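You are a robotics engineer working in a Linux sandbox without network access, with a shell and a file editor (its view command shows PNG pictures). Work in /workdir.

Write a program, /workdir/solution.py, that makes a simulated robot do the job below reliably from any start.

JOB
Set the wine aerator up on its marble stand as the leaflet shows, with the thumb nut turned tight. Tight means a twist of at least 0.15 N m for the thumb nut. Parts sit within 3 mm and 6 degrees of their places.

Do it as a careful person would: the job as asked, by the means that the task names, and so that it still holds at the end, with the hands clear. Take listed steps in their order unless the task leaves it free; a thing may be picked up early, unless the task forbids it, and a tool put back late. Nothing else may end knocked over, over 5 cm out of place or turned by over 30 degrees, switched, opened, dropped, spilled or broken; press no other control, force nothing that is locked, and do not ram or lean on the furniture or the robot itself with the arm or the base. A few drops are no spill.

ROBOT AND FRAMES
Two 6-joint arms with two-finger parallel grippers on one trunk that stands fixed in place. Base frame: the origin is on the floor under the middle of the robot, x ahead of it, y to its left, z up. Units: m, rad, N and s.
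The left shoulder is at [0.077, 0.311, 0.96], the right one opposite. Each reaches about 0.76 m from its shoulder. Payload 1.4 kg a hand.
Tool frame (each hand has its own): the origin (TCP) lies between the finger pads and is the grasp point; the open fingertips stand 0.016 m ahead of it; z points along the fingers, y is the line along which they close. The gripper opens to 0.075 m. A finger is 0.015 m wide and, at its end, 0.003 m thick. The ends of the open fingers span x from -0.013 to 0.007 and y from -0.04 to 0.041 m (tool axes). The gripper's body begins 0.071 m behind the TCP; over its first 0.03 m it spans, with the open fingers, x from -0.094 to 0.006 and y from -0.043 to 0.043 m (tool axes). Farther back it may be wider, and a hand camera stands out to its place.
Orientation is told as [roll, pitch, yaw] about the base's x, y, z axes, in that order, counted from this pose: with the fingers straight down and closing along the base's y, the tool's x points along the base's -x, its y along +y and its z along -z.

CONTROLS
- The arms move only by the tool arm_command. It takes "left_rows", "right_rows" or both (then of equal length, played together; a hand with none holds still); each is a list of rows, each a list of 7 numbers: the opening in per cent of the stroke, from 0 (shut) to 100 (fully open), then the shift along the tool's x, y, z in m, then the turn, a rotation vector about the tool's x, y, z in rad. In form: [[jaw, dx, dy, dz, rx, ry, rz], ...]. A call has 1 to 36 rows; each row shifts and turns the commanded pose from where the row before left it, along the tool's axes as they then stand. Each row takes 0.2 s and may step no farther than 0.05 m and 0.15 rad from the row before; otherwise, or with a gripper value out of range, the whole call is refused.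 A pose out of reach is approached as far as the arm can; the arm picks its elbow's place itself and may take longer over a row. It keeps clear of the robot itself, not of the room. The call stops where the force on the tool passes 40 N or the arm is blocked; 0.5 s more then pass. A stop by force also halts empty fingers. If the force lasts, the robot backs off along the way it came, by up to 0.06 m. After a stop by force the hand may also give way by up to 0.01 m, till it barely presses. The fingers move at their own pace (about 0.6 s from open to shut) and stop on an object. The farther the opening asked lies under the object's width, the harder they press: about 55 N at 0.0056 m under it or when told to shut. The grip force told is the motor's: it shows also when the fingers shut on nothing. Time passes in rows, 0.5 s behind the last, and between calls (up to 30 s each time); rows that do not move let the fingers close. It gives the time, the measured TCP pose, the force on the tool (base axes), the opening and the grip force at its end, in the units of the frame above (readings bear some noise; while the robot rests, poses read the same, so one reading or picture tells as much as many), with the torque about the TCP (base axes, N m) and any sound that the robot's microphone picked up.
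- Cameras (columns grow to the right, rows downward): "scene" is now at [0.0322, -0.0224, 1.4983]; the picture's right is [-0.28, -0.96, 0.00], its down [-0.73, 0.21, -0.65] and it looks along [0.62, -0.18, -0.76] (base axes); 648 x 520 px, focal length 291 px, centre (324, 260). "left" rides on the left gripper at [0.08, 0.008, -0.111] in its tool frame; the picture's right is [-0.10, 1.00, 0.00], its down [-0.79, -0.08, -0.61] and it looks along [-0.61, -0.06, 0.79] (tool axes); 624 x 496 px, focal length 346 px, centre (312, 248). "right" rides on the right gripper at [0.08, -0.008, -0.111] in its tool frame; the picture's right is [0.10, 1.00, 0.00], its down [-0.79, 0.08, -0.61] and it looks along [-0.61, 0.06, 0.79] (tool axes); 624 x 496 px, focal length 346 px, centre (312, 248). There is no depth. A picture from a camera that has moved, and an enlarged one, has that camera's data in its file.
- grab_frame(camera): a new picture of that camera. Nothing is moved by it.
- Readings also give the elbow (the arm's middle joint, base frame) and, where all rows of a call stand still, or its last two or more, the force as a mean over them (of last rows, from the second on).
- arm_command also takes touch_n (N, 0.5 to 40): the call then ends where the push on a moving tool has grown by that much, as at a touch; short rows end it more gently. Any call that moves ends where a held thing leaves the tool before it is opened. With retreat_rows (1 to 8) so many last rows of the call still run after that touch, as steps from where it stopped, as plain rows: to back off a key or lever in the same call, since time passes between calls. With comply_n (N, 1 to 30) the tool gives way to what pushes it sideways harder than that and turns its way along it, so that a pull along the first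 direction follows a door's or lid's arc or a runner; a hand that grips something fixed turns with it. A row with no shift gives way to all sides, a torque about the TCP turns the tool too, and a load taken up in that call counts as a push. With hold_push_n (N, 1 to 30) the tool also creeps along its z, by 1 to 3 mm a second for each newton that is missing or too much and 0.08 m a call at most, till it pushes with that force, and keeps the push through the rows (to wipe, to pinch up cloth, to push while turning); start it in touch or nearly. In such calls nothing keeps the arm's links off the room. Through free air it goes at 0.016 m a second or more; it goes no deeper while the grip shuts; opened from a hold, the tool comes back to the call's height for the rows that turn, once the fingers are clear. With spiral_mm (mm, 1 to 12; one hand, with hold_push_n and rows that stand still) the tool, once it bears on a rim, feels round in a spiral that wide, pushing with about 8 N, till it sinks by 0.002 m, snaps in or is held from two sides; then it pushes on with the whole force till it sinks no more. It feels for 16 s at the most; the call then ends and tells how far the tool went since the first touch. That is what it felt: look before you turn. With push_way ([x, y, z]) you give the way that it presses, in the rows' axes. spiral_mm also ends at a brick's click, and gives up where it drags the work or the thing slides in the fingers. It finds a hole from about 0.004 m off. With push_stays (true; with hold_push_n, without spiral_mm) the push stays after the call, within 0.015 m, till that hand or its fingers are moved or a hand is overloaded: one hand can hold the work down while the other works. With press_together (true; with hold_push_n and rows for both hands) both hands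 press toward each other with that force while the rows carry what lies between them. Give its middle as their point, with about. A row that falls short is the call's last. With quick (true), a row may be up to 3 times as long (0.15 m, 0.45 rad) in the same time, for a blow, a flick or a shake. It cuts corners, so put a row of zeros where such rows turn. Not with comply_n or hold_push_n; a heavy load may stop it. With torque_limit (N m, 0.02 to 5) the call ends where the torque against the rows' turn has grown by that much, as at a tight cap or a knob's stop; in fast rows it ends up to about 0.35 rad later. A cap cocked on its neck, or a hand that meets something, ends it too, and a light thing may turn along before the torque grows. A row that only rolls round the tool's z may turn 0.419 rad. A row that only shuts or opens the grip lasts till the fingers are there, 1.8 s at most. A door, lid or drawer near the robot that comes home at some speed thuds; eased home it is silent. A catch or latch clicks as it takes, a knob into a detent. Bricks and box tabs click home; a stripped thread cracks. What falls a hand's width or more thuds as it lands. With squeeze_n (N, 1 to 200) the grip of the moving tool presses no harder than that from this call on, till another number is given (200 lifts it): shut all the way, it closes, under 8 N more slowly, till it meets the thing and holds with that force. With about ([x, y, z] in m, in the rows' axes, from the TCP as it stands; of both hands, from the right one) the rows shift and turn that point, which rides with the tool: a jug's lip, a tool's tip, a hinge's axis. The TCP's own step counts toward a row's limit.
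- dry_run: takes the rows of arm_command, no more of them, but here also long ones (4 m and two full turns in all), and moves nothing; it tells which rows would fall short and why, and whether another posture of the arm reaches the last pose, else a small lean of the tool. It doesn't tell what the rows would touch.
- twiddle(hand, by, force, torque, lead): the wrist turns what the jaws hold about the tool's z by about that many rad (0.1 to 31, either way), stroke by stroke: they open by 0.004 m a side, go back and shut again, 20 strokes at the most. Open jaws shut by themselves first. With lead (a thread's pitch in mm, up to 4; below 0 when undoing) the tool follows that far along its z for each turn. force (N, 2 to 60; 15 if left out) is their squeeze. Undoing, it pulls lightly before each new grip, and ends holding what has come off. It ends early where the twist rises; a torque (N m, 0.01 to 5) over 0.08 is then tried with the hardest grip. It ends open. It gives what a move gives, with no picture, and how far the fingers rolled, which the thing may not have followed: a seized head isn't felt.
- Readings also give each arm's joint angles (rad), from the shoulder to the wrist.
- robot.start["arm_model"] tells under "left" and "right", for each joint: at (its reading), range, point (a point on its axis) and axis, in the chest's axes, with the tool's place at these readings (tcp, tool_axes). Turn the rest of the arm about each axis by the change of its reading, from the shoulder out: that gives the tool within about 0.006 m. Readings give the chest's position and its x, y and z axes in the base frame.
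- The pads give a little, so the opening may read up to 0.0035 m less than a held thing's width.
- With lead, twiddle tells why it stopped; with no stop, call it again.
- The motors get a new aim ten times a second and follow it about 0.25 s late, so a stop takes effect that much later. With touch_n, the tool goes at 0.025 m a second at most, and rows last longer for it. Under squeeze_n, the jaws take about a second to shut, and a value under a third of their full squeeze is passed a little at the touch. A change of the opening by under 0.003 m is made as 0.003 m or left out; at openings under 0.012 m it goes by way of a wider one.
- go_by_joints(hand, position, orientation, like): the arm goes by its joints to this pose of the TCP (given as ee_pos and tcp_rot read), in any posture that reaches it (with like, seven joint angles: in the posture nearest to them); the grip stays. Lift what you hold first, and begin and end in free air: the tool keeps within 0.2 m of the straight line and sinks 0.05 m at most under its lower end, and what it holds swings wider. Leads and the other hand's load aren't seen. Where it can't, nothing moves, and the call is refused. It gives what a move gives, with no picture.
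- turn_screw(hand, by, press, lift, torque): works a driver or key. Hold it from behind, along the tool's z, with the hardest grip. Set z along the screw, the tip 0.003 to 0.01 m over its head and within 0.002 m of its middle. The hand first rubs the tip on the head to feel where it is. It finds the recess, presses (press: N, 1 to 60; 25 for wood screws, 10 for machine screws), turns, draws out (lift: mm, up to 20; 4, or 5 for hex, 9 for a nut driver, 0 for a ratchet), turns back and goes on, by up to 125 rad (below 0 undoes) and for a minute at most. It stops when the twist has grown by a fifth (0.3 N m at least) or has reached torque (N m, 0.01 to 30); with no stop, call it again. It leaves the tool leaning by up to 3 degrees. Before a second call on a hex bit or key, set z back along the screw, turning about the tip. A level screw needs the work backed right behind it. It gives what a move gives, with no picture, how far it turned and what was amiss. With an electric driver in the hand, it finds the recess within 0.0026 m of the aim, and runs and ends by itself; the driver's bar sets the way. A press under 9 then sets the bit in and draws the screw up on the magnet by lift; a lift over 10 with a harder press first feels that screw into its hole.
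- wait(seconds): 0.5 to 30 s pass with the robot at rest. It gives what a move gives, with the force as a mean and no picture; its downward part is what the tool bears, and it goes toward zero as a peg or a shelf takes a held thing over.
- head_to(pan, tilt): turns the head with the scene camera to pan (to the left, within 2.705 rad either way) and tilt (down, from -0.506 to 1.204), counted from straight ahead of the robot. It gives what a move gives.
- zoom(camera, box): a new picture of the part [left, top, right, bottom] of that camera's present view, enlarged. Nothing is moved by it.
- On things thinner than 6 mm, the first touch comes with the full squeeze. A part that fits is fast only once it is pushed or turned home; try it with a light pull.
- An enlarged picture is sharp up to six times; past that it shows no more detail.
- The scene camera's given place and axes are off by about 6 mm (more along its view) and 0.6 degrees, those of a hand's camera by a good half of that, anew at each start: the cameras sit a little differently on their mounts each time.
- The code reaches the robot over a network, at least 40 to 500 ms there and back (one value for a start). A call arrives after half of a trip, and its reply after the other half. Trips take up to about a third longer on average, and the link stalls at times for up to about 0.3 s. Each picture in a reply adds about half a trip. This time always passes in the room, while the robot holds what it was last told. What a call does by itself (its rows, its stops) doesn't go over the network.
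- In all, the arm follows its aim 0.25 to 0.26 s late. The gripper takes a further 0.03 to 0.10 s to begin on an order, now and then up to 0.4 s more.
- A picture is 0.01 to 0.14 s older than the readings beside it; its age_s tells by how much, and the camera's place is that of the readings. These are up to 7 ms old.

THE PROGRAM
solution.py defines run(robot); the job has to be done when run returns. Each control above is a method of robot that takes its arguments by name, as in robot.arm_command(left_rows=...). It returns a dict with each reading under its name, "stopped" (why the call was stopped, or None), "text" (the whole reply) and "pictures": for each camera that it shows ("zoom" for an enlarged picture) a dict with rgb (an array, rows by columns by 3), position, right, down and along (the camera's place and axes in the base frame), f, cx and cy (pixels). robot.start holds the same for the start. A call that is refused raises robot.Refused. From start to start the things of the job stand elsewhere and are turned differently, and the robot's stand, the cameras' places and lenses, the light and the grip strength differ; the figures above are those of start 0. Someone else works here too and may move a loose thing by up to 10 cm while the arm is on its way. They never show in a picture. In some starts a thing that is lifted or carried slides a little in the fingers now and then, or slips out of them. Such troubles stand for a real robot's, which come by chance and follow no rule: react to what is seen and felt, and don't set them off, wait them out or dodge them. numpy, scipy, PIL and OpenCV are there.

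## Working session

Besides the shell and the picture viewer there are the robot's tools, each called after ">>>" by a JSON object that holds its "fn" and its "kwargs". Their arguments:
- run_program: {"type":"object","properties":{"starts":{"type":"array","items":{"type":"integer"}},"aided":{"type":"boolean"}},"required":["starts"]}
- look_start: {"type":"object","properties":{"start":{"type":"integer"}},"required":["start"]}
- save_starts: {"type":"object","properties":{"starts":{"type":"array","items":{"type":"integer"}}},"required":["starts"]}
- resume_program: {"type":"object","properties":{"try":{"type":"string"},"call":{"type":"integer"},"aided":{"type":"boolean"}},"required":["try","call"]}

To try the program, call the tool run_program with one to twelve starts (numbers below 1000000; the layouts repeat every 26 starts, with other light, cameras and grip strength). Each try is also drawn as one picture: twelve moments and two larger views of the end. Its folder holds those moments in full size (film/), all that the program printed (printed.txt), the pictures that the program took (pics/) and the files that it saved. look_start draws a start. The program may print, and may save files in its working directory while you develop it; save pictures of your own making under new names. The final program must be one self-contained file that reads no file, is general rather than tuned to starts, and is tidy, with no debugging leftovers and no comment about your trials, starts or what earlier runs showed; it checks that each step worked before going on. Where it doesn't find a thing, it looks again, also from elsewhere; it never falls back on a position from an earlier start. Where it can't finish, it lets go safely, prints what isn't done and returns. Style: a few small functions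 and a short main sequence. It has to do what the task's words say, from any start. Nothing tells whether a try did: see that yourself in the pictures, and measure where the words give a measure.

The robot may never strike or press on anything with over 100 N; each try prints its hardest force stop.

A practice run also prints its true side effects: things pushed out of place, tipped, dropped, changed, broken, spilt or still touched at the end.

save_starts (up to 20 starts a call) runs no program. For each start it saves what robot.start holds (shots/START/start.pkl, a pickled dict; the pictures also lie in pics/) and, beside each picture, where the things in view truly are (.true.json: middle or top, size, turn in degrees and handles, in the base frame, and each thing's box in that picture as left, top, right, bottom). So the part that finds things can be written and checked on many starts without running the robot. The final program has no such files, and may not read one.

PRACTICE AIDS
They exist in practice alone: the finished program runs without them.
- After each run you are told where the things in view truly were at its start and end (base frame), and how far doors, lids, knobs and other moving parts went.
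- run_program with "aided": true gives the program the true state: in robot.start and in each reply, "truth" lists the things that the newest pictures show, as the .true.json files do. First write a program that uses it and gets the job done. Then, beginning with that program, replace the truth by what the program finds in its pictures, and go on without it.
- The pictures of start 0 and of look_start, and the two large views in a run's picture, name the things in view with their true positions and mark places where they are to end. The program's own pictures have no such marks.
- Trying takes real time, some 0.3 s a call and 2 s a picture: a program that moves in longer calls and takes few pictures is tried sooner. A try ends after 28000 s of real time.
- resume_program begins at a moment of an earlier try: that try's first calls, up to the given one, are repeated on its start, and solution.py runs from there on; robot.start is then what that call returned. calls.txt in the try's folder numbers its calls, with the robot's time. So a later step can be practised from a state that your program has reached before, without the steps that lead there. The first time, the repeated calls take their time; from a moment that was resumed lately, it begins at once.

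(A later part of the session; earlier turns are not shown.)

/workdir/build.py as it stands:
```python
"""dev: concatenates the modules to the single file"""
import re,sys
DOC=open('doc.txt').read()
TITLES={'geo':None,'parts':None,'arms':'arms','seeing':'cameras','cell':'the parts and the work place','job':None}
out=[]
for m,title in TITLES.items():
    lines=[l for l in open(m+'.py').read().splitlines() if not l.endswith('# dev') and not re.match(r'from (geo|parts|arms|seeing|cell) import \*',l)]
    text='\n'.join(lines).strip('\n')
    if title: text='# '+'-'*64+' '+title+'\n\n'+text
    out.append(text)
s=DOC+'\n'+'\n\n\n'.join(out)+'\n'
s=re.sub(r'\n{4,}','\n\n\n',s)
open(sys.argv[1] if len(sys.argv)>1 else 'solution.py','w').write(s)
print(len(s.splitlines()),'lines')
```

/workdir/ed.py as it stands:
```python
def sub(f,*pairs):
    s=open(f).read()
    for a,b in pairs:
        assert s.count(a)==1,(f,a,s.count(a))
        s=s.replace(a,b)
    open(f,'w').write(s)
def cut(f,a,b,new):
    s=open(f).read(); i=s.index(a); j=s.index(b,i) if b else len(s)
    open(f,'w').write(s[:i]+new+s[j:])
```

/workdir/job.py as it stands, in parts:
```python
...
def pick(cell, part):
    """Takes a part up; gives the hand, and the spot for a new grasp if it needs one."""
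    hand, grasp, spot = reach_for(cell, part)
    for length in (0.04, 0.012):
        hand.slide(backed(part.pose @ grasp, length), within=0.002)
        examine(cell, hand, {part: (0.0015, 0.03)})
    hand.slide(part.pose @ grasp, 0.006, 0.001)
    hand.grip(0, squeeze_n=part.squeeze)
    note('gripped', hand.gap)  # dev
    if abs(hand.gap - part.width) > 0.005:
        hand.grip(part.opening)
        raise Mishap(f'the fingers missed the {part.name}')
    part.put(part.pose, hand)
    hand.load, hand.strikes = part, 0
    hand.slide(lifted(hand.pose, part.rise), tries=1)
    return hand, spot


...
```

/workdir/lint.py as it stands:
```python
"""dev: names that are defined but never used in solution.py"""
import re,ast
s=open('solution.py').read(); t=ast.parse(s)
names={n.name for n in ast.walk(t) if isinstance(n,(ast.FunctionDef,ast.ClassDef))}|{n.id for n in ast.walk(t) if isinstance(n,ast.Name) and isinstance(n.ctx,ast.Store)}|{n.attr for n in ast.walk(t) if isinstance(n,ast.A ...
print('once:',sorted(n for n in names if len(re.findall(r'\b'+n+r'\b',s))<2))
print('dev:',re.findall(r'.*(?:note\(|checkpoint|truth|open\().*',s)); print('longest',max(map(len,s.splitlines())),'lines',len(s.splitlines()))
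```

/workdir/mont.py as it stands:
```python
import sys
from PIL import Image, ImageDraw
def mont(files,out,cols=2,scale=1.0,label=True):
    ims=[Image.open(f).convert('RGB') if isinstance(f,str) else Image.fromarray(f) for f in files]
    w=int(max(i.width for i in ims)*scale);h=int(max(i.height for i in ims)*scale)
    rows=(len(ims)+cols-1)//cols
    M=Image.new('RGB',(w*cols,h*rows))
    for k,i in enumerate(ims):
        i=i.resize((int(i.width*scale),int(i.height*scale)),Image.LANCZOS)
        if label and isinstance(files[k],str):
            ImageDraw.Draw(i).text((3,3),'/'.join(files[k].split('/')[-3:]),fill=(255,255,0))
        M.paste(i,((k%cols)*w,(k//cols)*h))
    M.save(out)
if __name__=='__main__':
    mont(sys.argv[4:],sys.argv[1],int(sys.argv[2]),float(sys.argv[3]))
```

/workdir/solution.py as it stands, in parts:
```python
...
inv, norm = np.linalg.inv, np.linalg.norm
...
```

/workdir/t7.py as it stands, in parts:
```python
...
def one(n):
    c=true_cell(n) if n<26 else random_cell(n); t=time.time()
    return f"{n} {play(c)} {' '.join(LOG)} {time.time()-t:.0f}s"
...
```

```bash
cd /workdir && python - <<'E'
from ed import sub
sub('job.py',('''    """Takes a part up; gives the hand, and the spot for a new grasp if it needs one."""''',
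'''    """Takes a part up; gives the hand, and the spot for a new grasp if it needs one, which counts against this one."""'''),
('''hand.load, hand.strikes = part, 0''','''hand.load, hand.strikes = part, int(spot is not None)'''))
E
export OPENBLAS_NUM_THREADS=1; python build.py && python lint.py; diff old/v45/solution.py solution.py; timeout 500 python t7.py 0:21 2>&1 | cut -c1-120
```

```text
1459 lines
once: []
dev: ['def in_the_open(cell, part, view, found):', '        fits = {part: best_fit(part, [f for item in found[part].items() for f in in_the_open(cell, part, *item)], cell.seen)']
longest 131 lines 1459
806,807c806,808
< # The fingers' tilts from a part's axis, for taking it when it stands, lies on its side or is upside down.
< STANDING, LYING, INVERTED = (15, 25, 33, 40, 47, 54, 62), (72, 85, 100, -85, -70, -55, -40), (140, 147, -140, -130)
---
> # The fingers' tilts from a part's axis, for taking it when it stands, lies on its side or is upside down, or by its neck.
> STANDING, LYING = (15, 25, 33, 40, 47, 54, 62), (72, 85, 100, -85, -70, -55, -40)
> INVERTED, BY_NECK = (140, 147, -140, -130), (120, 128, -95, -110, -125)
826,827c827,828
<     """A part with its place on a base, the heights at which it halts over and in its seat, its grips, and the tilts at
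<     which it may be found and set down (mm, N and degrees)."""
---
>     """A part with its place on a base, the heights at which it halts over and in its seat, its grips (width, heights
>     and tilts), and the tilts at which it may be found and set down (mm, N and degrees)."""
831,832c832
<     def __init__(self, name, shape, base, place, over, inside, width, heights, squeeze=30,
<                  tilts=STANDING, found=(0,), laid=(0,)):
---
>     def __init__(self, name, shape, base, place, over, inside, *grips, squeeze=30, found=(0,), laid=(0,)):
836c836
<         self.width, self.opening, self.squeeze = width / 1000, min(width / 1000 + 0.022, STROKE), squeeze
---
>         self.grips, self.squeeze = grips, squeeze
839d838
<         self.grasps = grasps(YAWS if self.round else YAWS[::6], np.radians(tilts), np.divide(heights, 1000))
840a840,845
>         self.choose(*grips[0])
> 
>     def choose(self, width, heights, tilts):
>         """Sets the grip by which it is taken."""
>         self.width, self.opening = width / 1000, min(width / 1000 + 0.022, STROKE)
>         self.grasps = grasps(YAWS if self.round else YAWS[::6], np.radians(tilts), np.divide(heights, 1000))
883,889c888,896
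<         self.cup = Part('drip cup', CUP, self.stand, (25, 0, 20), [9], [0], 57, [20.3])
<         self.ring_arm = Part('ring arm', RING_ARM, self.stand, (-50, 0, 190), [35, 23], [13, 0], 26, [16.2, 23.2], 50)
<         self.nut = Part('thumb nut', NUT, self.stand, (-50, 0, 210), [15], [7], 28, [16.7, 19.7],
<                         tilts=STANDING + LYING, found=(0, 82), laid=(0, 82))
<         self.aerator = Part('aerator', AERATOR, self.ring_arm, (75, 0, -52), [64, 24], [11, 0], 52.6, [78.7],
<                             tilts=STANDING + LYING + INVERTED, found=(0, 71, 180), laid=(71, 92))
<         self.sieve = Part('sieve', SIEVE, self.aerator, (0, 0, 86), [18], [8, 0], 53, [28.2])
---
>         self.cup = Part('drip cup', CUP, self.stand, (25, 0, 20), [9], [0], (57, [20.3], STANDING))
>         self.ring_arm = Part('ring arm', RING_ARM, self.stand, (-50, 0, 190), [35, 23], [13, 0],
>                              (26, [16.2, 23.2], STANDING), squeeze=50)
>         self.nut = Part('thumb nut', NUT, self.stand, (-50, 0, 210), [15], [7],
>                         (28, [16.7, 19.7], STANDING + LYING), found=(0, 82), laid=(0, 82))
>         self.aerator = Part('aerator', AERATOR, self.ring_arm, (75, 0, -52), [64, 24], [11, 0],
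>                             (52.6, [78.7], STANDING + LYING + INVERTED), (35, [46.5], BY_NECK),
>                             found=(0, 71, 180), laid=(71, 92))
>         self.sieve = Part('sieve', SIEVE, self.aerator, (0, 0, 86), [18], [8, 0], (53, [28.2], STANDING))
1156,1157c1163,1165
< def plan(cell, part):
<     """The best hand and grasp, if any, for taking a part to its place, and the spot for a new grasp if it needs one."""
---
> def best_way(cell, part, awkward):
>     """The best hand and grasp, if any, for taking a part to its place, and the spot for a new grasp if it needs one;
>     for a part that lies awkwardly, any spot will do."""
1159c1167
<     gives = {hand: rate_at_home(cell, hand, part) for hand in cell.hands}
---
>     gives = {hand: np.inf if awkward else rate_at_home(cell, hand, part) for hand in cell.hands}
1164c1172
<             onward = min((there[hand] + gives[hand]).min() for hand in cell.hands) if part.pose[2, 2] > -0.5 else 0
---
>             onward = 0 if awkward else min((there[hand] + gives[hand]).min() for hand in cell.hands)
1170a1179,1186
> def plan(cell, part):
>     """The best way with the first grip that allows one; a later grip serves only to move the part clear."""
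>     for spare, grip in enumerate(part.grips):
>         part.choose(*grip)
>         if way := best_way(cell, part, spare or part.pose[2, 2] < -0.5):
>             return way
> 
> 
1243c1259
<     """Takes a part up; gives the hand, and the spot for a new grasp if it needs one."""
---
>     """Takes a part up; gives the hand, and the spot for a new grasp if it needs one, which counts against this one."""
1254c1270
<     hand.load, hand.strikes = part, 0
---
>     hand.load, hand.strikes = part, int(spot is not None)
0 ok cup:r1.1/33 arm:l0.5/47 nut:l0.7/47 stroke:l25 aer:r0.4/47 sie:r0.5/47 20s
1 ok cup:l1.3/25 arm:l0.5/40 nut:r1.8/47 stroke:l27 aer:r0.3/47 sie:r0.6/47 25s
2 ok cup:r1.2/25 arm:l0.9/33 nut:r0.7/33 stroke:l27 aer:r0.5/47 sie:r0.5/40 23s
3 ok cup:r1.2/40 arm:l1.7/33R arm:l0.8/47 nut:r0.7/47 stroke:l23 aer:r0.3/47 sie:r0.5/40 25s
4 ok cup:r1.1/40 arm:r0.4/47 nut:l0.7/47 stroke:l23 aer:r0.8/54 sie:r0.5/47 17s
5 ok cup:r1.2/33 arm:l0.5/47 nut:l1.5/47 stroke:l25 aer:r0.3/47 sie:r0.5/47 23s
6 ok cup:l1.4/15 arm:l0.7/25 nut:r0.8/47 stroke:l27 aer:l0.3/40 sie:r0.8/54 26s
7 ok cup:l1.2/40 arm:l0.6/47 nut:l0.8/47 stroke:l23 aer:r0.6/54 sie:r0.8/54 20s
8 ok cup:r1.3/25 arm:r0.5/33 nut:l0.7/47 stroke:l25 aer:r0.6/47 sie:r0.4/47 23s
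9 ok cup:l1.1/40 arm:l0.5/47 nut:l0.7/40 stroke:l25 aer:r0.3/47 sie:r0.7/47 21s
10 ok cup:l1.1/25 arm:l0.5/40 nut:l0.7/33 stroke:l27 aer:r0.3/47 sie:l0.5/40 25s
11 ok cup:r2.9/25 arm:l1.8/33R arm:r0.7/40 nut:r0.8/40 stroke:l27 aer:l0.4/40 sie:r0.5/47 31s
12 ok cup:r1.1/33 arm:l0.5/47 nut:l0.8/40 stroke:l25 aer:r0.3/47 sie:r0.5/47 19s
13 ok cup:r1.3/47 arm:l0.5/40 nut:l0.8/40 stroke:l25 aer:r0.3/47 sie:r0.7/47 19s
14 ok cup:r1.3/40 arm:l0.6/47 nut:l0.7/47 stroke:l23 aer:r1.1/62 sie:l1.1/62 17s
15 ok cup:r1.2/25 arm:l0.7/33 nut:l0.7/33 stroke:l27 aer:r0.5/40 sie:r0.5/47 20s
16 ok cup:r1.1/33 arm:l0.5/47 nut:l0.8/47 stroke:l25 aer:r0.4/47 sie:r0.6/47 23s
17 ok cup:l1.3/25 arm:l0.5/40 nut:l1.2/47 stroke:l27 aer:r0.3/47 sie:r0.6/47 27s
18 ok cup:l1.0/33 arm:l1.4/25R arm:l0.8/47 nut:l0.8/47 stroke:l23 aer:r0.3/47 sie:r0.4/47 22s
19 ok cup:r1.1/40 arm:l1.8/15R arm:r0.8/47 nut:l2.3/-85R nut:l0.9/47 stroke:l27 aer:l0.7/47 sie:l0.6/33 40s
20 ok cup:r2.0/15 arm:l0.6/25 nut:r0.7/47 stroke:l27 aer:l0.5/47 sie:r0.5/47 25s
```

```bash
cd /workdir && mkdir -p old/v46 && cp geo.py parts.py arms.py seeing.py cell.py job.py solution.py old/v46/
```

```text
(no output)
```

>>> {"fn": "run_program", "kwargs": {"starts": [190,192,193,194,195,196,197,198,199,200,201,202], "aided": false}}

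```text
start 190: the program ran to its end; ended at 613 s after 372 calls; force stops 0; side effects: none; picture: runs/061_start190/film.png
truly, at the start (base frame, m): marble aerator stand middle [0.49, -0.06, 0.88], turned -45.0 degrees; drip cup middle [0.331, -0.036, 0.778], turned -45.0 degrees; ring arm middle [0.373, 0.071, 0.779], turned -45.0 degrees; wine aerator middle [0.471, -0.193, 0.819], turned -83.0 degrees; sediment sieve middle [0.576, -0.308, 0.781], turned 120.0 degrees; thumb nut middle [0.367, -0.089, 0.778], turned 38.0 degrees; record brush middle [0.417, 0.276, 0.771], turned -53.0 degrees; black work board middle [0.459, -0.085, 0.796], turned -45.0 degrees; coaster middle [0.318, 0.375, 0.763], turned -35.0 degrees; aerator leaflet middle [0.628, 0.048, 0.893], turned -45.0 degrees; bottle stopper middle [0.58, 0.389, 1.009], turned -57.0 degrees; coaster middle [0.233, 0.46, 0.763], turned -45.0 degrees
truly, at the end (base frame, m): marble aerator stand middle [0.492, -0.059, 0.88], turned -45.0 degrees; drip cup middle [0.509, -0.077, 0.798], turned -91.0 degrees; ring arm middle [0.488, -0.056, 0.969], turned -46.0 degrees; wine aerator middle [0.509, -0.078, 0.957], turned -118.0 degrees; sediment sieve middle [0.51, -0.079, 1.005], turned 133.0 degrees; thumb nut middle [0.457, -0.024, 0.988], turned 21.0 degrees; coaster middle [0.318, 0.375, 0.763], turned -35.0 degrees; coaster middle [0.233, 0.46, 0.763], turned -45.0 degrees; bottle stopper middle [0.491, 0.47, 1.073], turned -35.0 degrees; record brush middle [0.417, 0.276, 0.771], turned -53.0 degrees; whisky bottle middle [0.491, 0.47, 0.943], turned -35.0 degrees; bottle stopper middle [0.58, 0.389, 1.009], turned -57.0 degrees; whisky bottle middle [0.58,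 0.389, 0.911], turned -57.0 degrees; black work board middle [0.459, -0.085, 0.796], turned -45.0 degrees; record player middle [0.381, 0.704, 0.858], turned -45.0 degrees; turntable platter middle [0.36, 0.747, 0.891], turned to -0.0 degrees (shut 0.0, open 360.0)
truly, parts that move: pickup head turns from -9 (shut) to 2 (open) degrees: -4.1 at the start, -4.1 to -4.1 on the way, -4.1 at the end; middle table drawer slides from 0 (shut) to 330 (open) mm: 0 at the start, 0 to 0 on the way, 0 at the end; power and volume knob turns from 0 (shut) to 240 (open) degrees: -0 at the start, -0 to -0 on the way, -0 at the end; turntable platter turns from 0 (shut) to 360 (open) degrees: -0 at the start, -0 to -0 on the way, -0 at the end

start 192: the program ran to its end; ended at 653 s after 363 calls; force stops 0; side effects: none; picture: runs/061_start192/film.png
truly, at the start (base frame, m): marble aerator stand middle [0.458, 0.045, 0.88], turned -90.0 degrees; drip cup middle [0.357, 0.131, 0.778], turned 91.0 degrees; ring arm middle [0.468, 0.22, 0.779], turned -90.0 degrees; wine aerator middle [0.465, -0.114, 0.819], turned 160.0 degrees; sediment sieve middle [0.371, -0.199, 0.781], turned 99.0 degrees; thumb nut middle [0.341, 0.032, 0.778], turned -70.0 degrees; black work board middle [0.418, 0.05, 0.796], turned -90.0 degrees; aerator leaflet middle [0.628, 0.04, 0.893], turned -90.0 degrees; dip dish middle [0.62, -0.31, 0.78], turned -90.0 degrees
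truly, at the end (base frame, m): marble aerator stand middle [0.46, 0.045, 0.88], turned -91.0 degrees; drip cup middle [0.46, 0.019, 0.798], turned 120.0 degrees; ring arm middle [0.46, 0.05, 0.969], turned -91.0 degrees; wine aerator middle [0.46, 0.019, 0.957], turned 178.0 degrees; sediment sieve middle [0.459, 0.019, 1.005], turned 130.0 degrees; thumb nut middle [0.461, 0.095, 0.988], turned -57.0 degrees; black work board middle [0.419, 0.05, 0.796], turned -90.0 degrees
truly, parts that move: middle table drawer slides from 0 (shut) to 330 (open) mm: 0 at the start, 0 to 0 on the way, 0 at the end; right table drawer slides from 0 (shut) to 330 (open) mm: 0 at the start, 0 to 0 on the way, 0 at the end

start 193: the program ran to its end; ended at 693 s after 434 calls; force stops 0; side effects: none; picture: runs/061_start193/film.png
truly, at the start (base frame, m): marble aerator stand middle [0.467, 0.035, 0.88], turned -45.0 degrees; drip cup middle [0.534, -0.081, 0.778], turned -122.0 degrees; ring arm middle [0.341, 0.164, 0.779], turned 118.0 degrees; wine aerator middle [0.343, -0.022, 0.819], turned -91.0 degrees; sediment sieve middle [0.491, -0.184, 0.781], turned 75.0 degrees; thumb nut middle [0.255, 0.121, 0.778], turned -45.0 degrees; black work board middle [0.435, 0.01, 0.796], turned -45.0 degrees; aerator leaflet middle [0.592, 0.154, 0.893], turned -45.0 degrees; record brush middle [0.382, 0.382, 0.771], turned -53.0 degrees; screw cap middle [0.692, 0.231, 1.127], turned 135.0 degrees; middle table drawer middle [0.504, 0.08, 0.639], slid to 0.0 (shut 0.0, open 0.33); coaster middle [0.283, 0.481, 0.763], turned -35.0 degrees; bottle stopper middle [0.544, 0.495, 1.009], turned -57.0 degrees
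truly, at the end (base frame, m): marble aerator stand middle [0.468, 0.034, 0.88], turned -46.0 degrees; drip cup middle [0.486, 0.017, 0.798], turned -109.0 degrees; ring arm middle [0.464, 0.038, 0.969], turned -46.0 degrees; wine aerator middle [0.484, 0.016, 0.957], turned -58.0 degrees; sediment sieve middle [0.484, 0.016, 1.005], turned 45.0 degrees; thumb nut middle [0.433, 0.07, 0.988], turned -55.0 degrees; record brush middle [0.382, 0.382, 0.771], turned -53.0 degrees; coaster middle [0.283, 0.481, 0.763], turned -35.0 degrees; coaster middle [0.198, 0.566, 0.763], turned -45.0 degrees; bottle stopper middle [0.456, 0.576, 1.073], turned -35.0 degrees; whisky bottle middle [0.456, 0.576, 0.943], turned -35.0 degrees; bottle stopper middle [0.544, 0.495, 1.009], turned -57.0 degrees; whisky bottle middle [0.544, 0.495, 0.911], turned -57.0 degrees; aerator leaflet middle [0.592, 0.154, 0.893], turned -45.0 degrees
truly, parts that move: middle table drawer slides from 0 (shut) to 330 (open) mm: 0 at the start, 0 to 0 on the way, 0 at the end; power and volume knob turns from 0 (shut) to 240 (open) degrees: -0 at the start, -0 to -0 on the way, -0 at the end
A step failed: stopped in row 3 (right hand): the held thing left the tool; the commanded pose is now the measured one
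A step failed: stopped in row 7 (right hand): the held thing left the tool; the commanded pose is now the measured one

start 194: the program ran to its end; ended at 647 s after 386 calls; force stops 0; side effects: none; picture: runs/061_start194/film.png
truly, at the start (base frame, m): marble aerator stand middle [0.508, -0.005, 0.88], turned -90.0 degrees; drip cup middle [0.388, 0.016, 0.778], turned -87.0 degrees; ring arm middle [0.518, 0.17, 0.779], turned -90.0 degrees; wine aerator middle [0.533, -0.233, 0.819], turned 173.0 degrees; sediment sieve middle [0.447, -0.216, 0.781], turned -96.0 degrees; thumb nut middle [0.408, 0.142, 0.778], turned -176.0 degrees; black work board middle [0.468, 0.0, 0.796], turned -90.0 degrees; aerator leaflet middle [0.678, -0.01, 0.893], turned -90.0 degrees
truly, at the end (base frame, m): marble aerator stand middle [0.51, -0.006, 0.88], turned -91.0 degrees; drip cup middle [0.511, -0.03, 0.798], turned -59.0 degrees; ring arm middle [0.51, 0.0, 0.969], turned -92.0 degrees; wine aerator middle [0.51, -0.03, 0.957], turned -161.0 degrees; sediment sieve middle [0.51, -0.031, 1.005], turned -112.0 degrees; thumb nut middle [0.511, 0.044, 0.988], turned -177.0 degrees
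truly, parts that move: middle table drawer slides from 0 (shut) to 330 (open) mm: 0 at the start, 0 to 0 on the way, 0 at the end; left table drawer slides from 0 (shut) to 330 (open) mm: 0 at the start, 0 to 0 on the way, 0 at the end; right table drawer slides from 0 (shut) to 330 (open) mm: 0 at the start, 0 to 0 on the way, 0 at the end

start 195: the program ran to its end; ended at 624 s after 366 calls; force stops 0; side effects: none; picture: runs/061_start195/film.png
truly, at the start (base frame, m): marble aerator stand middle [0.503, 0.034, 0.88], turned -89.0 degrees; drip cup middle [0.406, 0.163, 0.778], turned -89.0 degrees; ring arm middle [0.51, 0.209, 0.779], turned -89.0 degrees; wine aerator middle [0.39, 0.044, 0.819], turned -111.0 degrees; thumb nut middle [0.41, 0.243, 0.778], turned -89.0 degrees; black work board middle [0.463, 0.039, 0.796], turned -89.0 degrees
truly, at the end (base frame, m): marble aerator stand middle [0.505, 0.033, 0.88], turned -90.0 degrees; drip cup middle [0.505, 0.008, 0.798], turned -31.0 degrees; ring arm middle [0.505, 0.038, 0.969], turned -91.0 degrees; wine aerator middle [0.505, 0.009, 0.957], turned -128.0 degrees; sediment sieve middle [0.505, 0.009, 1.005], turned 115.0 degrees; thumb nut middle [0.505, 0.083, 0.988], turned -103.0 degrees; black work board middle [0.464, 0.038, 0.796], turned -89.0 degrees
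truly, parts that move: middle table drawer slides from 0 (shut) to 330 (open) mm: 0 at the start, 0 to 0 on the way, 0 at the end; left table drawer slides from 0 (shut) to 330 (open) mm: 0 at the start, 0 to 0 on the way, 0 at the end; right table drawer slides from 0 (shut) to 330 (open) mm: 0 at the start, 0 to 0 on the way, 0 at the end

start 196: the program ran to its end; ended at 670 s after 398 calls; force stops 0; side effects: none; picture: runs/061_start196/film.png
truly, at the start (base frame, m): marble aerator stand middle [0.575, 0.002, 0.88], turned -45.0 degrees; drip cup middle [0.446, -0.013, 0.778], turned -66.0 degrees; ring arm middle [0.458, 0.133, 0.779], turned -45.0 degrees; wine aerator middle [0.607, -0.15, 0.822], turned -45.0 degrees; sediment sieve middle [0.506, -0.135, 0.779], turned 127.0 degrees; thumb nut middle [0.415, 0.048, 0.778], turned 134.0 degrees; black work board middle [0.543, -0.022, 0.796], turned -45.0 degrees; record brush middle [0.488, 0.347, 0.771], turned -53.0 degrees; coaster middle [0.389, 0.446, 0.763], turned -35.0 degrees
truly, at the end (base frame, m): marble aerator stand middle [0.577, 0.001, 0.88], turned -45.0 degrees; drip cup middle [0.595, -0.016, 0.798], turned -81.0 degrees; ring arm middle [0.573, 0.005, 0.969], turned -45.0 degrees; wine aerator middle [0.595, -0.016, 0.957], turned -31.0 degrees; sediment sieve middle [0.594, -0.016, 1.005], turned -175.0 degrees; thumb nut middle [0.542, 0.036, 0.988], turned 119.0 degrees; coaster middle [0.389, 0.446, 0.763], turned -35.0 degrees; coaster middle [0.304, 0.53, 0.763], turned -45.0 degrees; record brush middle [0.488, 0.347, 0.771], turned -53.0 degrees; bottle stopper middle [0.562, 0.541, 1.073], turned -35.0 degrees; whisky bottle middle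 [0.562, 0.541, 0.943], turned -35.0 degrees; bottle stopper middle [0.65, 0.46, 1.009], turned -57.0 degrees
truly, parts that move: power and volume knob turns from 0 (shut) to 240 (open) degrees: -0 at the start, -0 to -0 on the way, -0 at the end; middle table drawer slides from 0 (shut) to 330 (open) mm: 0 at the start, 0 to 0 on the way, 0 at the end; speed knob turns from 0 (shut) to 60 (open) degrees: 60 at the start, 60 to 60 on the way, 60 at the end

start 197: the program ran to its end; ended at 531 s after 356 calls; force stops 0; side effects: none; picture: runs/061_start197/film.png
truly, at the start (base frame, m): marble aerator stand middle [0.451, -0.009, 0.88], turned -26.0 degrees; drip cup middle [0.412, 0.134, 0.778], turned 56.0 degrees; ring arm middle [0.518, 0.17, 0.779], turned -90.0 degrees; wine aerator middle [0.417, -0.225, 0.819], turned -133.0 degrees; sediment sieve middle [0.508, -0.205, 0.781], turned -90.0 degrees; thumb nut middle [0.418, 0.205, 0.778], turned -90.0 degrees
truly, at the end (base frame, m): marble aerator stand middle [0.453, -0.011, 0.88], turned -25.0 degrees; drip cup middle [0.475, -0.021, 0.798], turned 73.0 degrees; ring arm middle [0.448, -0.01, 0.969], turned -26.0 degrees; wine aerator middle [0.475, -0.023, 0.957], turned -121.0 degrees; sediment sieve middle [0.474, -0.023, 1.005], turned -102.0 degrees; thumb nut middle [0.408, 0.01, 0.988], turned -128.0 degrees
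truly, parts that move: middle table drawer slides from 0 (shut) to 330 (open) mm: 0 at the start, 0 to 0 on the way, 0 at the end; left table drawer slides from 0 (shut) to 330 (open) mm: 0 at the start, 0 to 0 on the way, 0 at the end; right table drawer slides from 0 (shut) to 330 (open) mm: 0 at the start, 0 to 0 on the way, 0 at the end

start 198: the program ran to its end; ended at 585 s after 396 calls; force stops 0; side effects: none; picture: runs/061_start198/film.png
truly, at the start (base frame, m): marble aerator stand middle [0.508, -0.005, 0.88], turned -90.0 degrees; drip cup middle [0.389, 0.016, 0.778], turned 44.0 degrees; ring arm middle [0.518, 0.17, 0.779], turned -90.0 degrees; wine aerator middle [0.381, -0.166, 0.819], turned 148.0 degrees; sediment sieve middle [0.51, -0.168, 0.781], turned 39.0 degrees; thumb nut middle [0.458, 0.218, 0.778], turned -63.0 degrees
truly, at the end (base frame, m): marble aerator stand middle [0.509, -0.006, 0.88], turned -91.0 degrees; drip cup middle [0.51, -0.03, 0.798], turned 74.0 degrees; ring arm middle [0.51, -0.001, 0.969], turned -91.0 degrees; wine aerator middle [0.509, -0.03, 0.957], turned 162.0 degrees; sediment sieve middle [0.509, -0.029, 1.005], turned 22.0 degrees; thumb nut middle [0.51, 0.044, 0.988], turned -75.0 degrees
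truly, parts that move: middle table drawer slides from 0 (shut) to 330 (open) mm: 0 at the start, 0 to 0 on the way, 0 at the end; left table drawer slides from 0 (shut) to 330 (open) mm: 0 at the start, 0 to 0 on the way, 0 at the end; right table drawer slides from 0 (shut) to 330 (open) mm: 0 at the start, 0 to 0 on the way, 0 at the end
A step failed: the sieve is not where it was

start 199: the program ran to its end; ended at 654 s after 355 calls; force stops 0; side effects: none; picture: runs/061_start199/film.png
truly, at the start (base frame, m): marble aerator stand middle [0.458, 0.045, 0.88], turned -90.0 degrees; drip cup middle [0.353, 0.095, 0.778], turned 64.0 degrees; ring arm middle [0.468, 0.22, 0.779], turned -90.0 degrees; wine aerator middle [0.428, -0.082, 0.819], turned -180.0 degrees; sediment sieve middle [0.461, -0.211, 0.778], turned 129.0 degrees; thumb nut middle [0.374, -0.012, 0.778], turned -25.0 degrees; black work board middle [0.418, 0.05, 0.796], turned -90.0 degrees; aerator leaflet middle [0.628, 0.04, 0.893], turned -90.0 degrees; tumbler middle [0.63, -0.46, 0.806], turned -90.0 degrees
truly, at the end (base frame, m): marble aerator stand middle [0.461, 0.044, 0.88], turned -91.0 degrees; drip cup middle [0.46, 0.019, 0.798], turned 92.0 degrees; ring arm middle [0.461, 0.049, 0.969], turned -91.0 degrees; wine aerator middle [0.461, 0.02, 0.957], turned -166.0 degrees; sediment sieve middle [0.46, 0.02, 1.005], turned -178.0 degrees; thumb nut middle [0.462, 0.094, 0.988], turned -25.0 degrees; black work board middle [0.419, 0.05, 0.796], turned -90.0 degrees
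truly, parts that move: middle table drawer slides from 0 (shut) to 330 (open) mm: 0 at the start, 0 to 0 on the way, 0 at the end; left table drawer slides from 0 (shut) to 330 (open) mm: 0 at the start, 0 to 0 on the way, 0 at the end

start 200: the program ran to its end; ended at 722 s after 475 calls; force stops 0; side effects: none; picture: runs/061_start200/film.png
truly, at the start (base frame, m): marble aerator stand middle [0.504, 0.052, 0.88], turned -179.0 degrees; drip cup middle [0.487, 0.187, 0.778], turned -40.0 degrees; ring arm middle [0.568, 0.22, 0.779], turned -90.0 degrees; wine aerator middle [0.551, -0.067, 0.819], turned -42.0 degrees; sediment sieve middle [0.541, -0.191, 0.781], turned 93.0 degrees; thumb nut middle [0.468, 0.255, 0.778], turned -90.0 degrees
truly, at the end (base frame, m): marble aerator stand middle [0.505, 0.052, 0.88], turned -180.0 degrees; drip cup middle [0.48, 0.052, 0.798], turned -45.0 degrees; ring arm middle [0.51, 0.051, 0.969], turned -180.0 degrees; wine aerator middle [0.48, 0.052, 0.957], turned -27.0 degrees; sediment sieve middle [0.48, 0.052, 1.005], turned 123.0 degrees; thumb nut middle [0.555, 0.052, 0.988], turned -133.0 degrees
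truly, parts that move: middle table drawer slides from 0 (shut) to 330 (open) mm: 0 at the start, 0 to 0 on the way, 0 at the end; right table drawer slides from 0 (shut) to 330 (open) mm: 0 at the start, 0 to 0 on the way, 0 at the end
A step failed: stopped in row 4 (left hand): the held thing left the tool; the commanded pose is now the measured one

start 201: the program ran to its end; ended at 723 s after 398 calls; force stops 0; side effects: none; picture: runs/061_start201/film.png
truly, at the start (base frame, m): marble aerator stand middle [0.433, 0.144, 0.88], turned -45.0 degrees; drip cup middle [0.274, 0.168, 0.778], turned -45.0 degrees; ring arm middle [0.318, 0.29, 0.779], turned 145.0 degrees; wine aerator middle [0.53, 0.054, 0.819], turned -91.0 degrees; sediment sieve middle [0.358, 0.075, 0.781], turned 113.0 degrees; thumb nut middle [0.258, 0.091, 0.773], turned 125.0 degrees; aerator leaflet middle [0.557, 0.26, 0.893], turned -45.0 degrees; black work board middle [0.402, 0.119, 0.796], turned -45.0 degrees; record brush middle [0.346, 0.488, 0.771], turned -53.0 degrees; screw cap middle [0.663, 0.343, 0.975], turned 135.0 degrees; screw cap middle [0.657, 0.337, 1.127], turned 135.0 degrees; whisky bottle middle [0.509, 0.601, 0.911], turned -57.0 degrees; coaster middle [0.247, 0.587, 0.763], turned -35.0 degrees; middle table drawer middle [0.469, 0.186, 0.639], slid to 0.0 (shut 0.0, open 0.33); foil capsule middle [0.733, 0.305, 1.051], turned 135.0 degrees; bottle stopper middle [0.421, 0.682, 1.073], turned -35.0 degrees
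truly, at the end (base frame, m): marble aerator stand middle [0.433, 0.143, 0.88], turned -46.0 degrees; drip cup middle [0.45, 0.125, 0.798], turned -77.0 degrees; ring arm middle [0.429, 0.147, 0.969], turned -47.0 degrees; wine aerator middle [0.45, 0.124, 0.957], turned -137.0 degrees; sediment sieve middle [0.45, 0.124, 1.005], turned 52.0 degrees; thumb nut middle [0.398, 0.179, 0.988], turned -165.0 degrees; record brush middle [0.346, 0.488, 0.771], turned -53.0 degrees; coaster middle [0.247, 0.587, 0.763], turned -35.0 degrees; aerator leaflet middle [0.557, 0.26, 0.893], turned -45.0 degrees; black work board middle [0.402, 0.119, 0.796], turned -45.0 degrees; whisky bottle middle [0.509, 0.601, 0.911], turned -57.0 degrees; whisky bottle middle [0.421, 0.682, 0.943], turned -35.0 degrees; screw cap middle [0.663, 0.343, 0.975], turned 135.0 degrees; coaster middle [0.163, 0.672, 0.763], turned -45.0 degrees; screw cap middle [0.657, 0.337, 1.127], turned 135.0 degrees
truly, parts that move: middle table drawer slides from 0 (shut) to 330 (open) mm: 0 at the start, 0 to 0 on the way, 0 at the end

start 202: the program ran to its end; ended at 679 s after 354 calls; force stops 0; side effects: none; picture: runs/061_start202/film.png
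truly, at the start (base frame, m): marble aerator stand middle [0.458, 0.037, 0.88], turned -45.0 degrees; drip cup middle [0.314, 0.021, 0.778], turned -139.0 degrees; ring arm middle [0.342, 0.168, 0.779], turned -45.0 degrees; wine aerator middle [0.386, -0.035, 0.819], turned -123.0 degrees; sediment sieve middle [0.613, -0.129, 0.781], turned 172.0 degrees; thumb nut middle [0.246, 0.121, 0.778], turned -45.0 degrees; black work board middle [0.427, 0.012, 0.796], turned -45.0 degrees; record brush middle [0.382, 0.382, 0.771], turned -53.0 degrees; aerator leaflet middle [0.592, 0.154, 0.893], turned -45.0 degrees; coaster middle [0.283, 0.481, 0.763], turned -35.0 degrees; screw cap middle [0.692, 0.231, 1.127], turned 135.0 degrees; middle table drawer middle [0.504, 0.08, 0.639], slid to 0.0 (shut 0.0, open 0.33); whisky bottle middle [0.544, 0.495, 0.911], turned -57.0 degrees; bottle stopper middle [0.456, 0.576, 1.073], turned -35.0 degrees
truly, at the end (base frame, m): marble aerator stand middle [0.459, 0.036, 0.88], turned -45.0 degrees; drip cup middle [0.477, 0.018, 0.798], turned 160.0 degrees; ring arm middle [0.455, 0.039, 0.969], turned -46.0 degrees; wine aerator middle [0.476, 0.018, 0.957], turned -137.0 degrees; sediment sieve middle [0.477, 0.018, 1.005], turned 172.0 degrees; thumb nut middle [0.424, 0.071, 0.988], turned -112.0 degrees; record brush middle [0.382, 0.382, 0.771], turned -53.0 degrees; coaster middle [0.283, 0.481, 0.763], turned -35.0 degrees; bottle stopper middle [0.456, 0.576, 1.073], turned -35.0 degrees; coaster middle [0.198, 0.566, 0.763], turned -45.0 degrees; whisky bottle middle [0.456, 0.576, 0.943], turned -35.0 degrees; bottle stopper middle [0.544, 0.495, 1.009], turned -57.0 degrees; whisky bottle middle [0.544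, 0.495, 0.911], turned -57.0 degrees; aerator leaflet middle [0.592, 0.154, 0.893], turned -45.0 degrees; black work board middle [0.427, 0.012, 0.796], turned -45.0 degrees
truly, parts that move: middle table drawer slides from 0 (shut) to 330 (open) mm: 0 at the start, 0 to 0 on the way, 0 at the end; speed knob turns from 0 (shut) to 60 (open) degrees: 60 at the start, 60 to 60 on the way, 60 at the end
```

```bash
cd /workdir && cmp solution.py runs/061_start202/solution.py && cmp solution.py old/v46/solution.py && echo "solution.py = the file that ran" && python - <<'E'
import numpy as np
D={190:((.492,-.059),-45,(.509,-.077),(.488,-.056),-46,(.509,-.078),(.51,-.079),(.457,-.024)),
192:((.46,.045),-91,(.46,.019),(.46,.05),-91,(.46,.019),(.459,.019),(.461,.095)),
193:((.468,.034),-46,(.486,.017),(.464,.038),-46,(.484,.016),(.484,.016),(.433,.07)),
194:((.51,-.006),-91,(.511,-.03),(.51,0),-92,(.51,-.03),(.51,-.031),(.511,.044)),
195:((.505,.033),-90,(.505,.008),(.505,.038),-91,(.505,.009),(.505,.009),(.505,.083)),
196:((.577,.001),-45,(.595,-.016),(.573,.005),-45,(.595,-.016),(.594,-.016),(.542,.036)),
197:((.453,-.011),-25,(.475,-.021),(.448,-.01),-26,(.475,-.023),(.474,-.023),(.408,.01)),
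198:((.509,-.006),-91,(.51,-.03),(.51,-.001),-91,(.509,-.03),(.509,-.029),(.51,.044)),
199:((.461,.044),-91,(.46,.019),(.461,.049),-91,(.461,.02),(.46,.02),(.462,.094)),
200:((.505,.052),-180,(.48,.052),(.51,.051),-180,(.48,.052),(.48,.052),(.555,.052)),
201:((.433,.143),-46,(.45,.125),(.429,.147),-47,(.45,.124),(.45,.124),(.398,.179)),
202:((.459,.036),-45,(.477,.018),(.455,.039),-46,(.476,.018),(.477,.018),(.424,.071))}
for n,(s,a,cup,arm,b,aer,sie,nut) in D.items():
    u=np.array([np.cos(np.radians(a)),np.sin(np.radians(a))]); f=lambda p,d:np.linalg.norm(np.array(p)-s-u*d/1000)*1000
    print(n,'mm off: cup %.1f arm %.1f (%d deg) nut %.1f aerator %.1f sieve %.1f'%(f(cup,25),f(arm,-5),b-a,f(nut,-50),f(aer,25),f(sie,25)))
E
grep -c "Not done" runs/061_start*/printed.txt | tr '\n' ' '
python mont.py tmp/end61.png 4 0.55 $(for n in 190 192 193 194 195 196 197 198 199 200 201 202; do ls runs/061_start$n/pics/*zoom.png | sort -V | tail -2 | head -1; done)
```

```text
solution.py = the file that ran
190 mm off: cup 0.8 arm 0.7 (-1 deg) nut 0.5 aerator 1.5 sieve 2.3
192 mm off: cup 1.1 arm 0.1 (0 deg) nut 0.1 aerator 1.1 sieve 1.2
193 mm off: cup 1.2 arm 0.7 (0 deg) nut 0.3 aerator 1.4 sieve 1.4
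194 mm off: cup 1.7 arm 1.0 (-1 deg) nut 0.1 aerator 1.1 sieve 0.4
195 mm off: cup 0.0 arm 0.0 (-1 deg) nut 0.0 aerator 1.0 sieve 1.0
196 mm off: cup 0.8 arm 0.7 (0 deg) nut 0.5 aerator 0.8 sieve 1.0
197 mm off: cup 0.9 arm 1.2 (-1 deg) nut 0.3 aerator 1.6 sieve 2.2
198 mm off: cup 1.7 arm 0.9 (0 deg) nut 0.1 aerator 1.1 sieve 2.0
199 mm off: cup 0.6 arm 0.1 (0 deg) nut 0.1 aerator 1.1 sieve 1.1
200 mm off: cup 0.0 arm 1.0 (0 deg) nut 0.0 aerator 0.0 sieve 0.0
201 mm off: cup 0.4 arm 0.7 (-1 deg) nut 0.3 aerator 1.1 sieve 1.1
202 mm off: cup 0.5 arm 0.7 (-1 deg) nut 0.5 aerator 0.8 sieve 0.5
runs/061_start190/printed.txt:0 runs/061_start192/printed.txt:0 runs/061_start193/printed.txt:0 runs/061_start194/printed.txt:0 runs/061_start195/printed.txt:0 runs/061_start196/printed.txt:0 runs/061_start197/printed.txt:0 runs/061_start198/printed.txt:0 runs/061_start199/printed.txt:0 runs/061_start200/printed.txt:0 runs/061_start201/printed.txt:0 runs/061_start202/printed.txt:0 
```

View /workdir/tmp/end61.png

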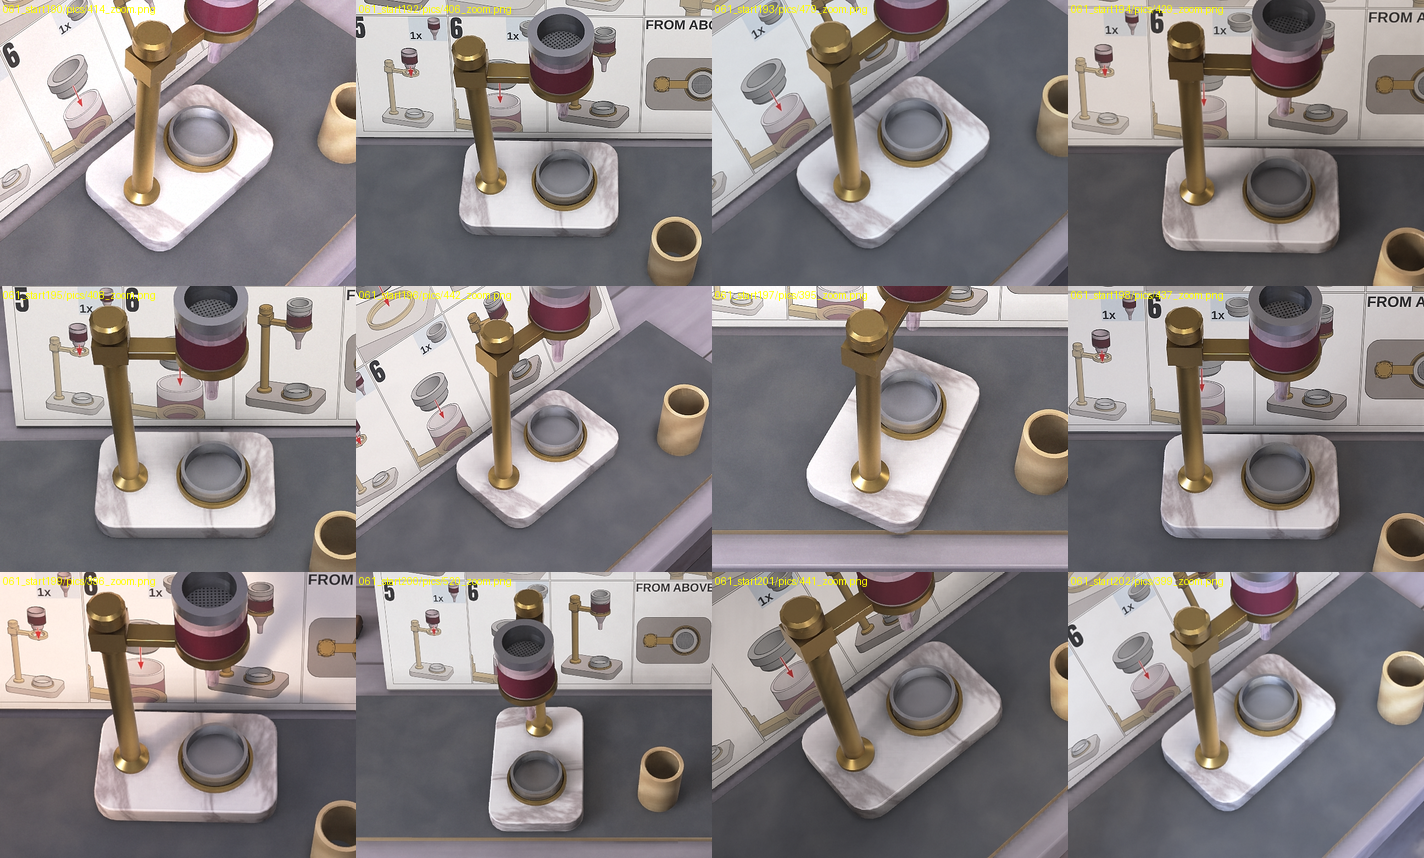

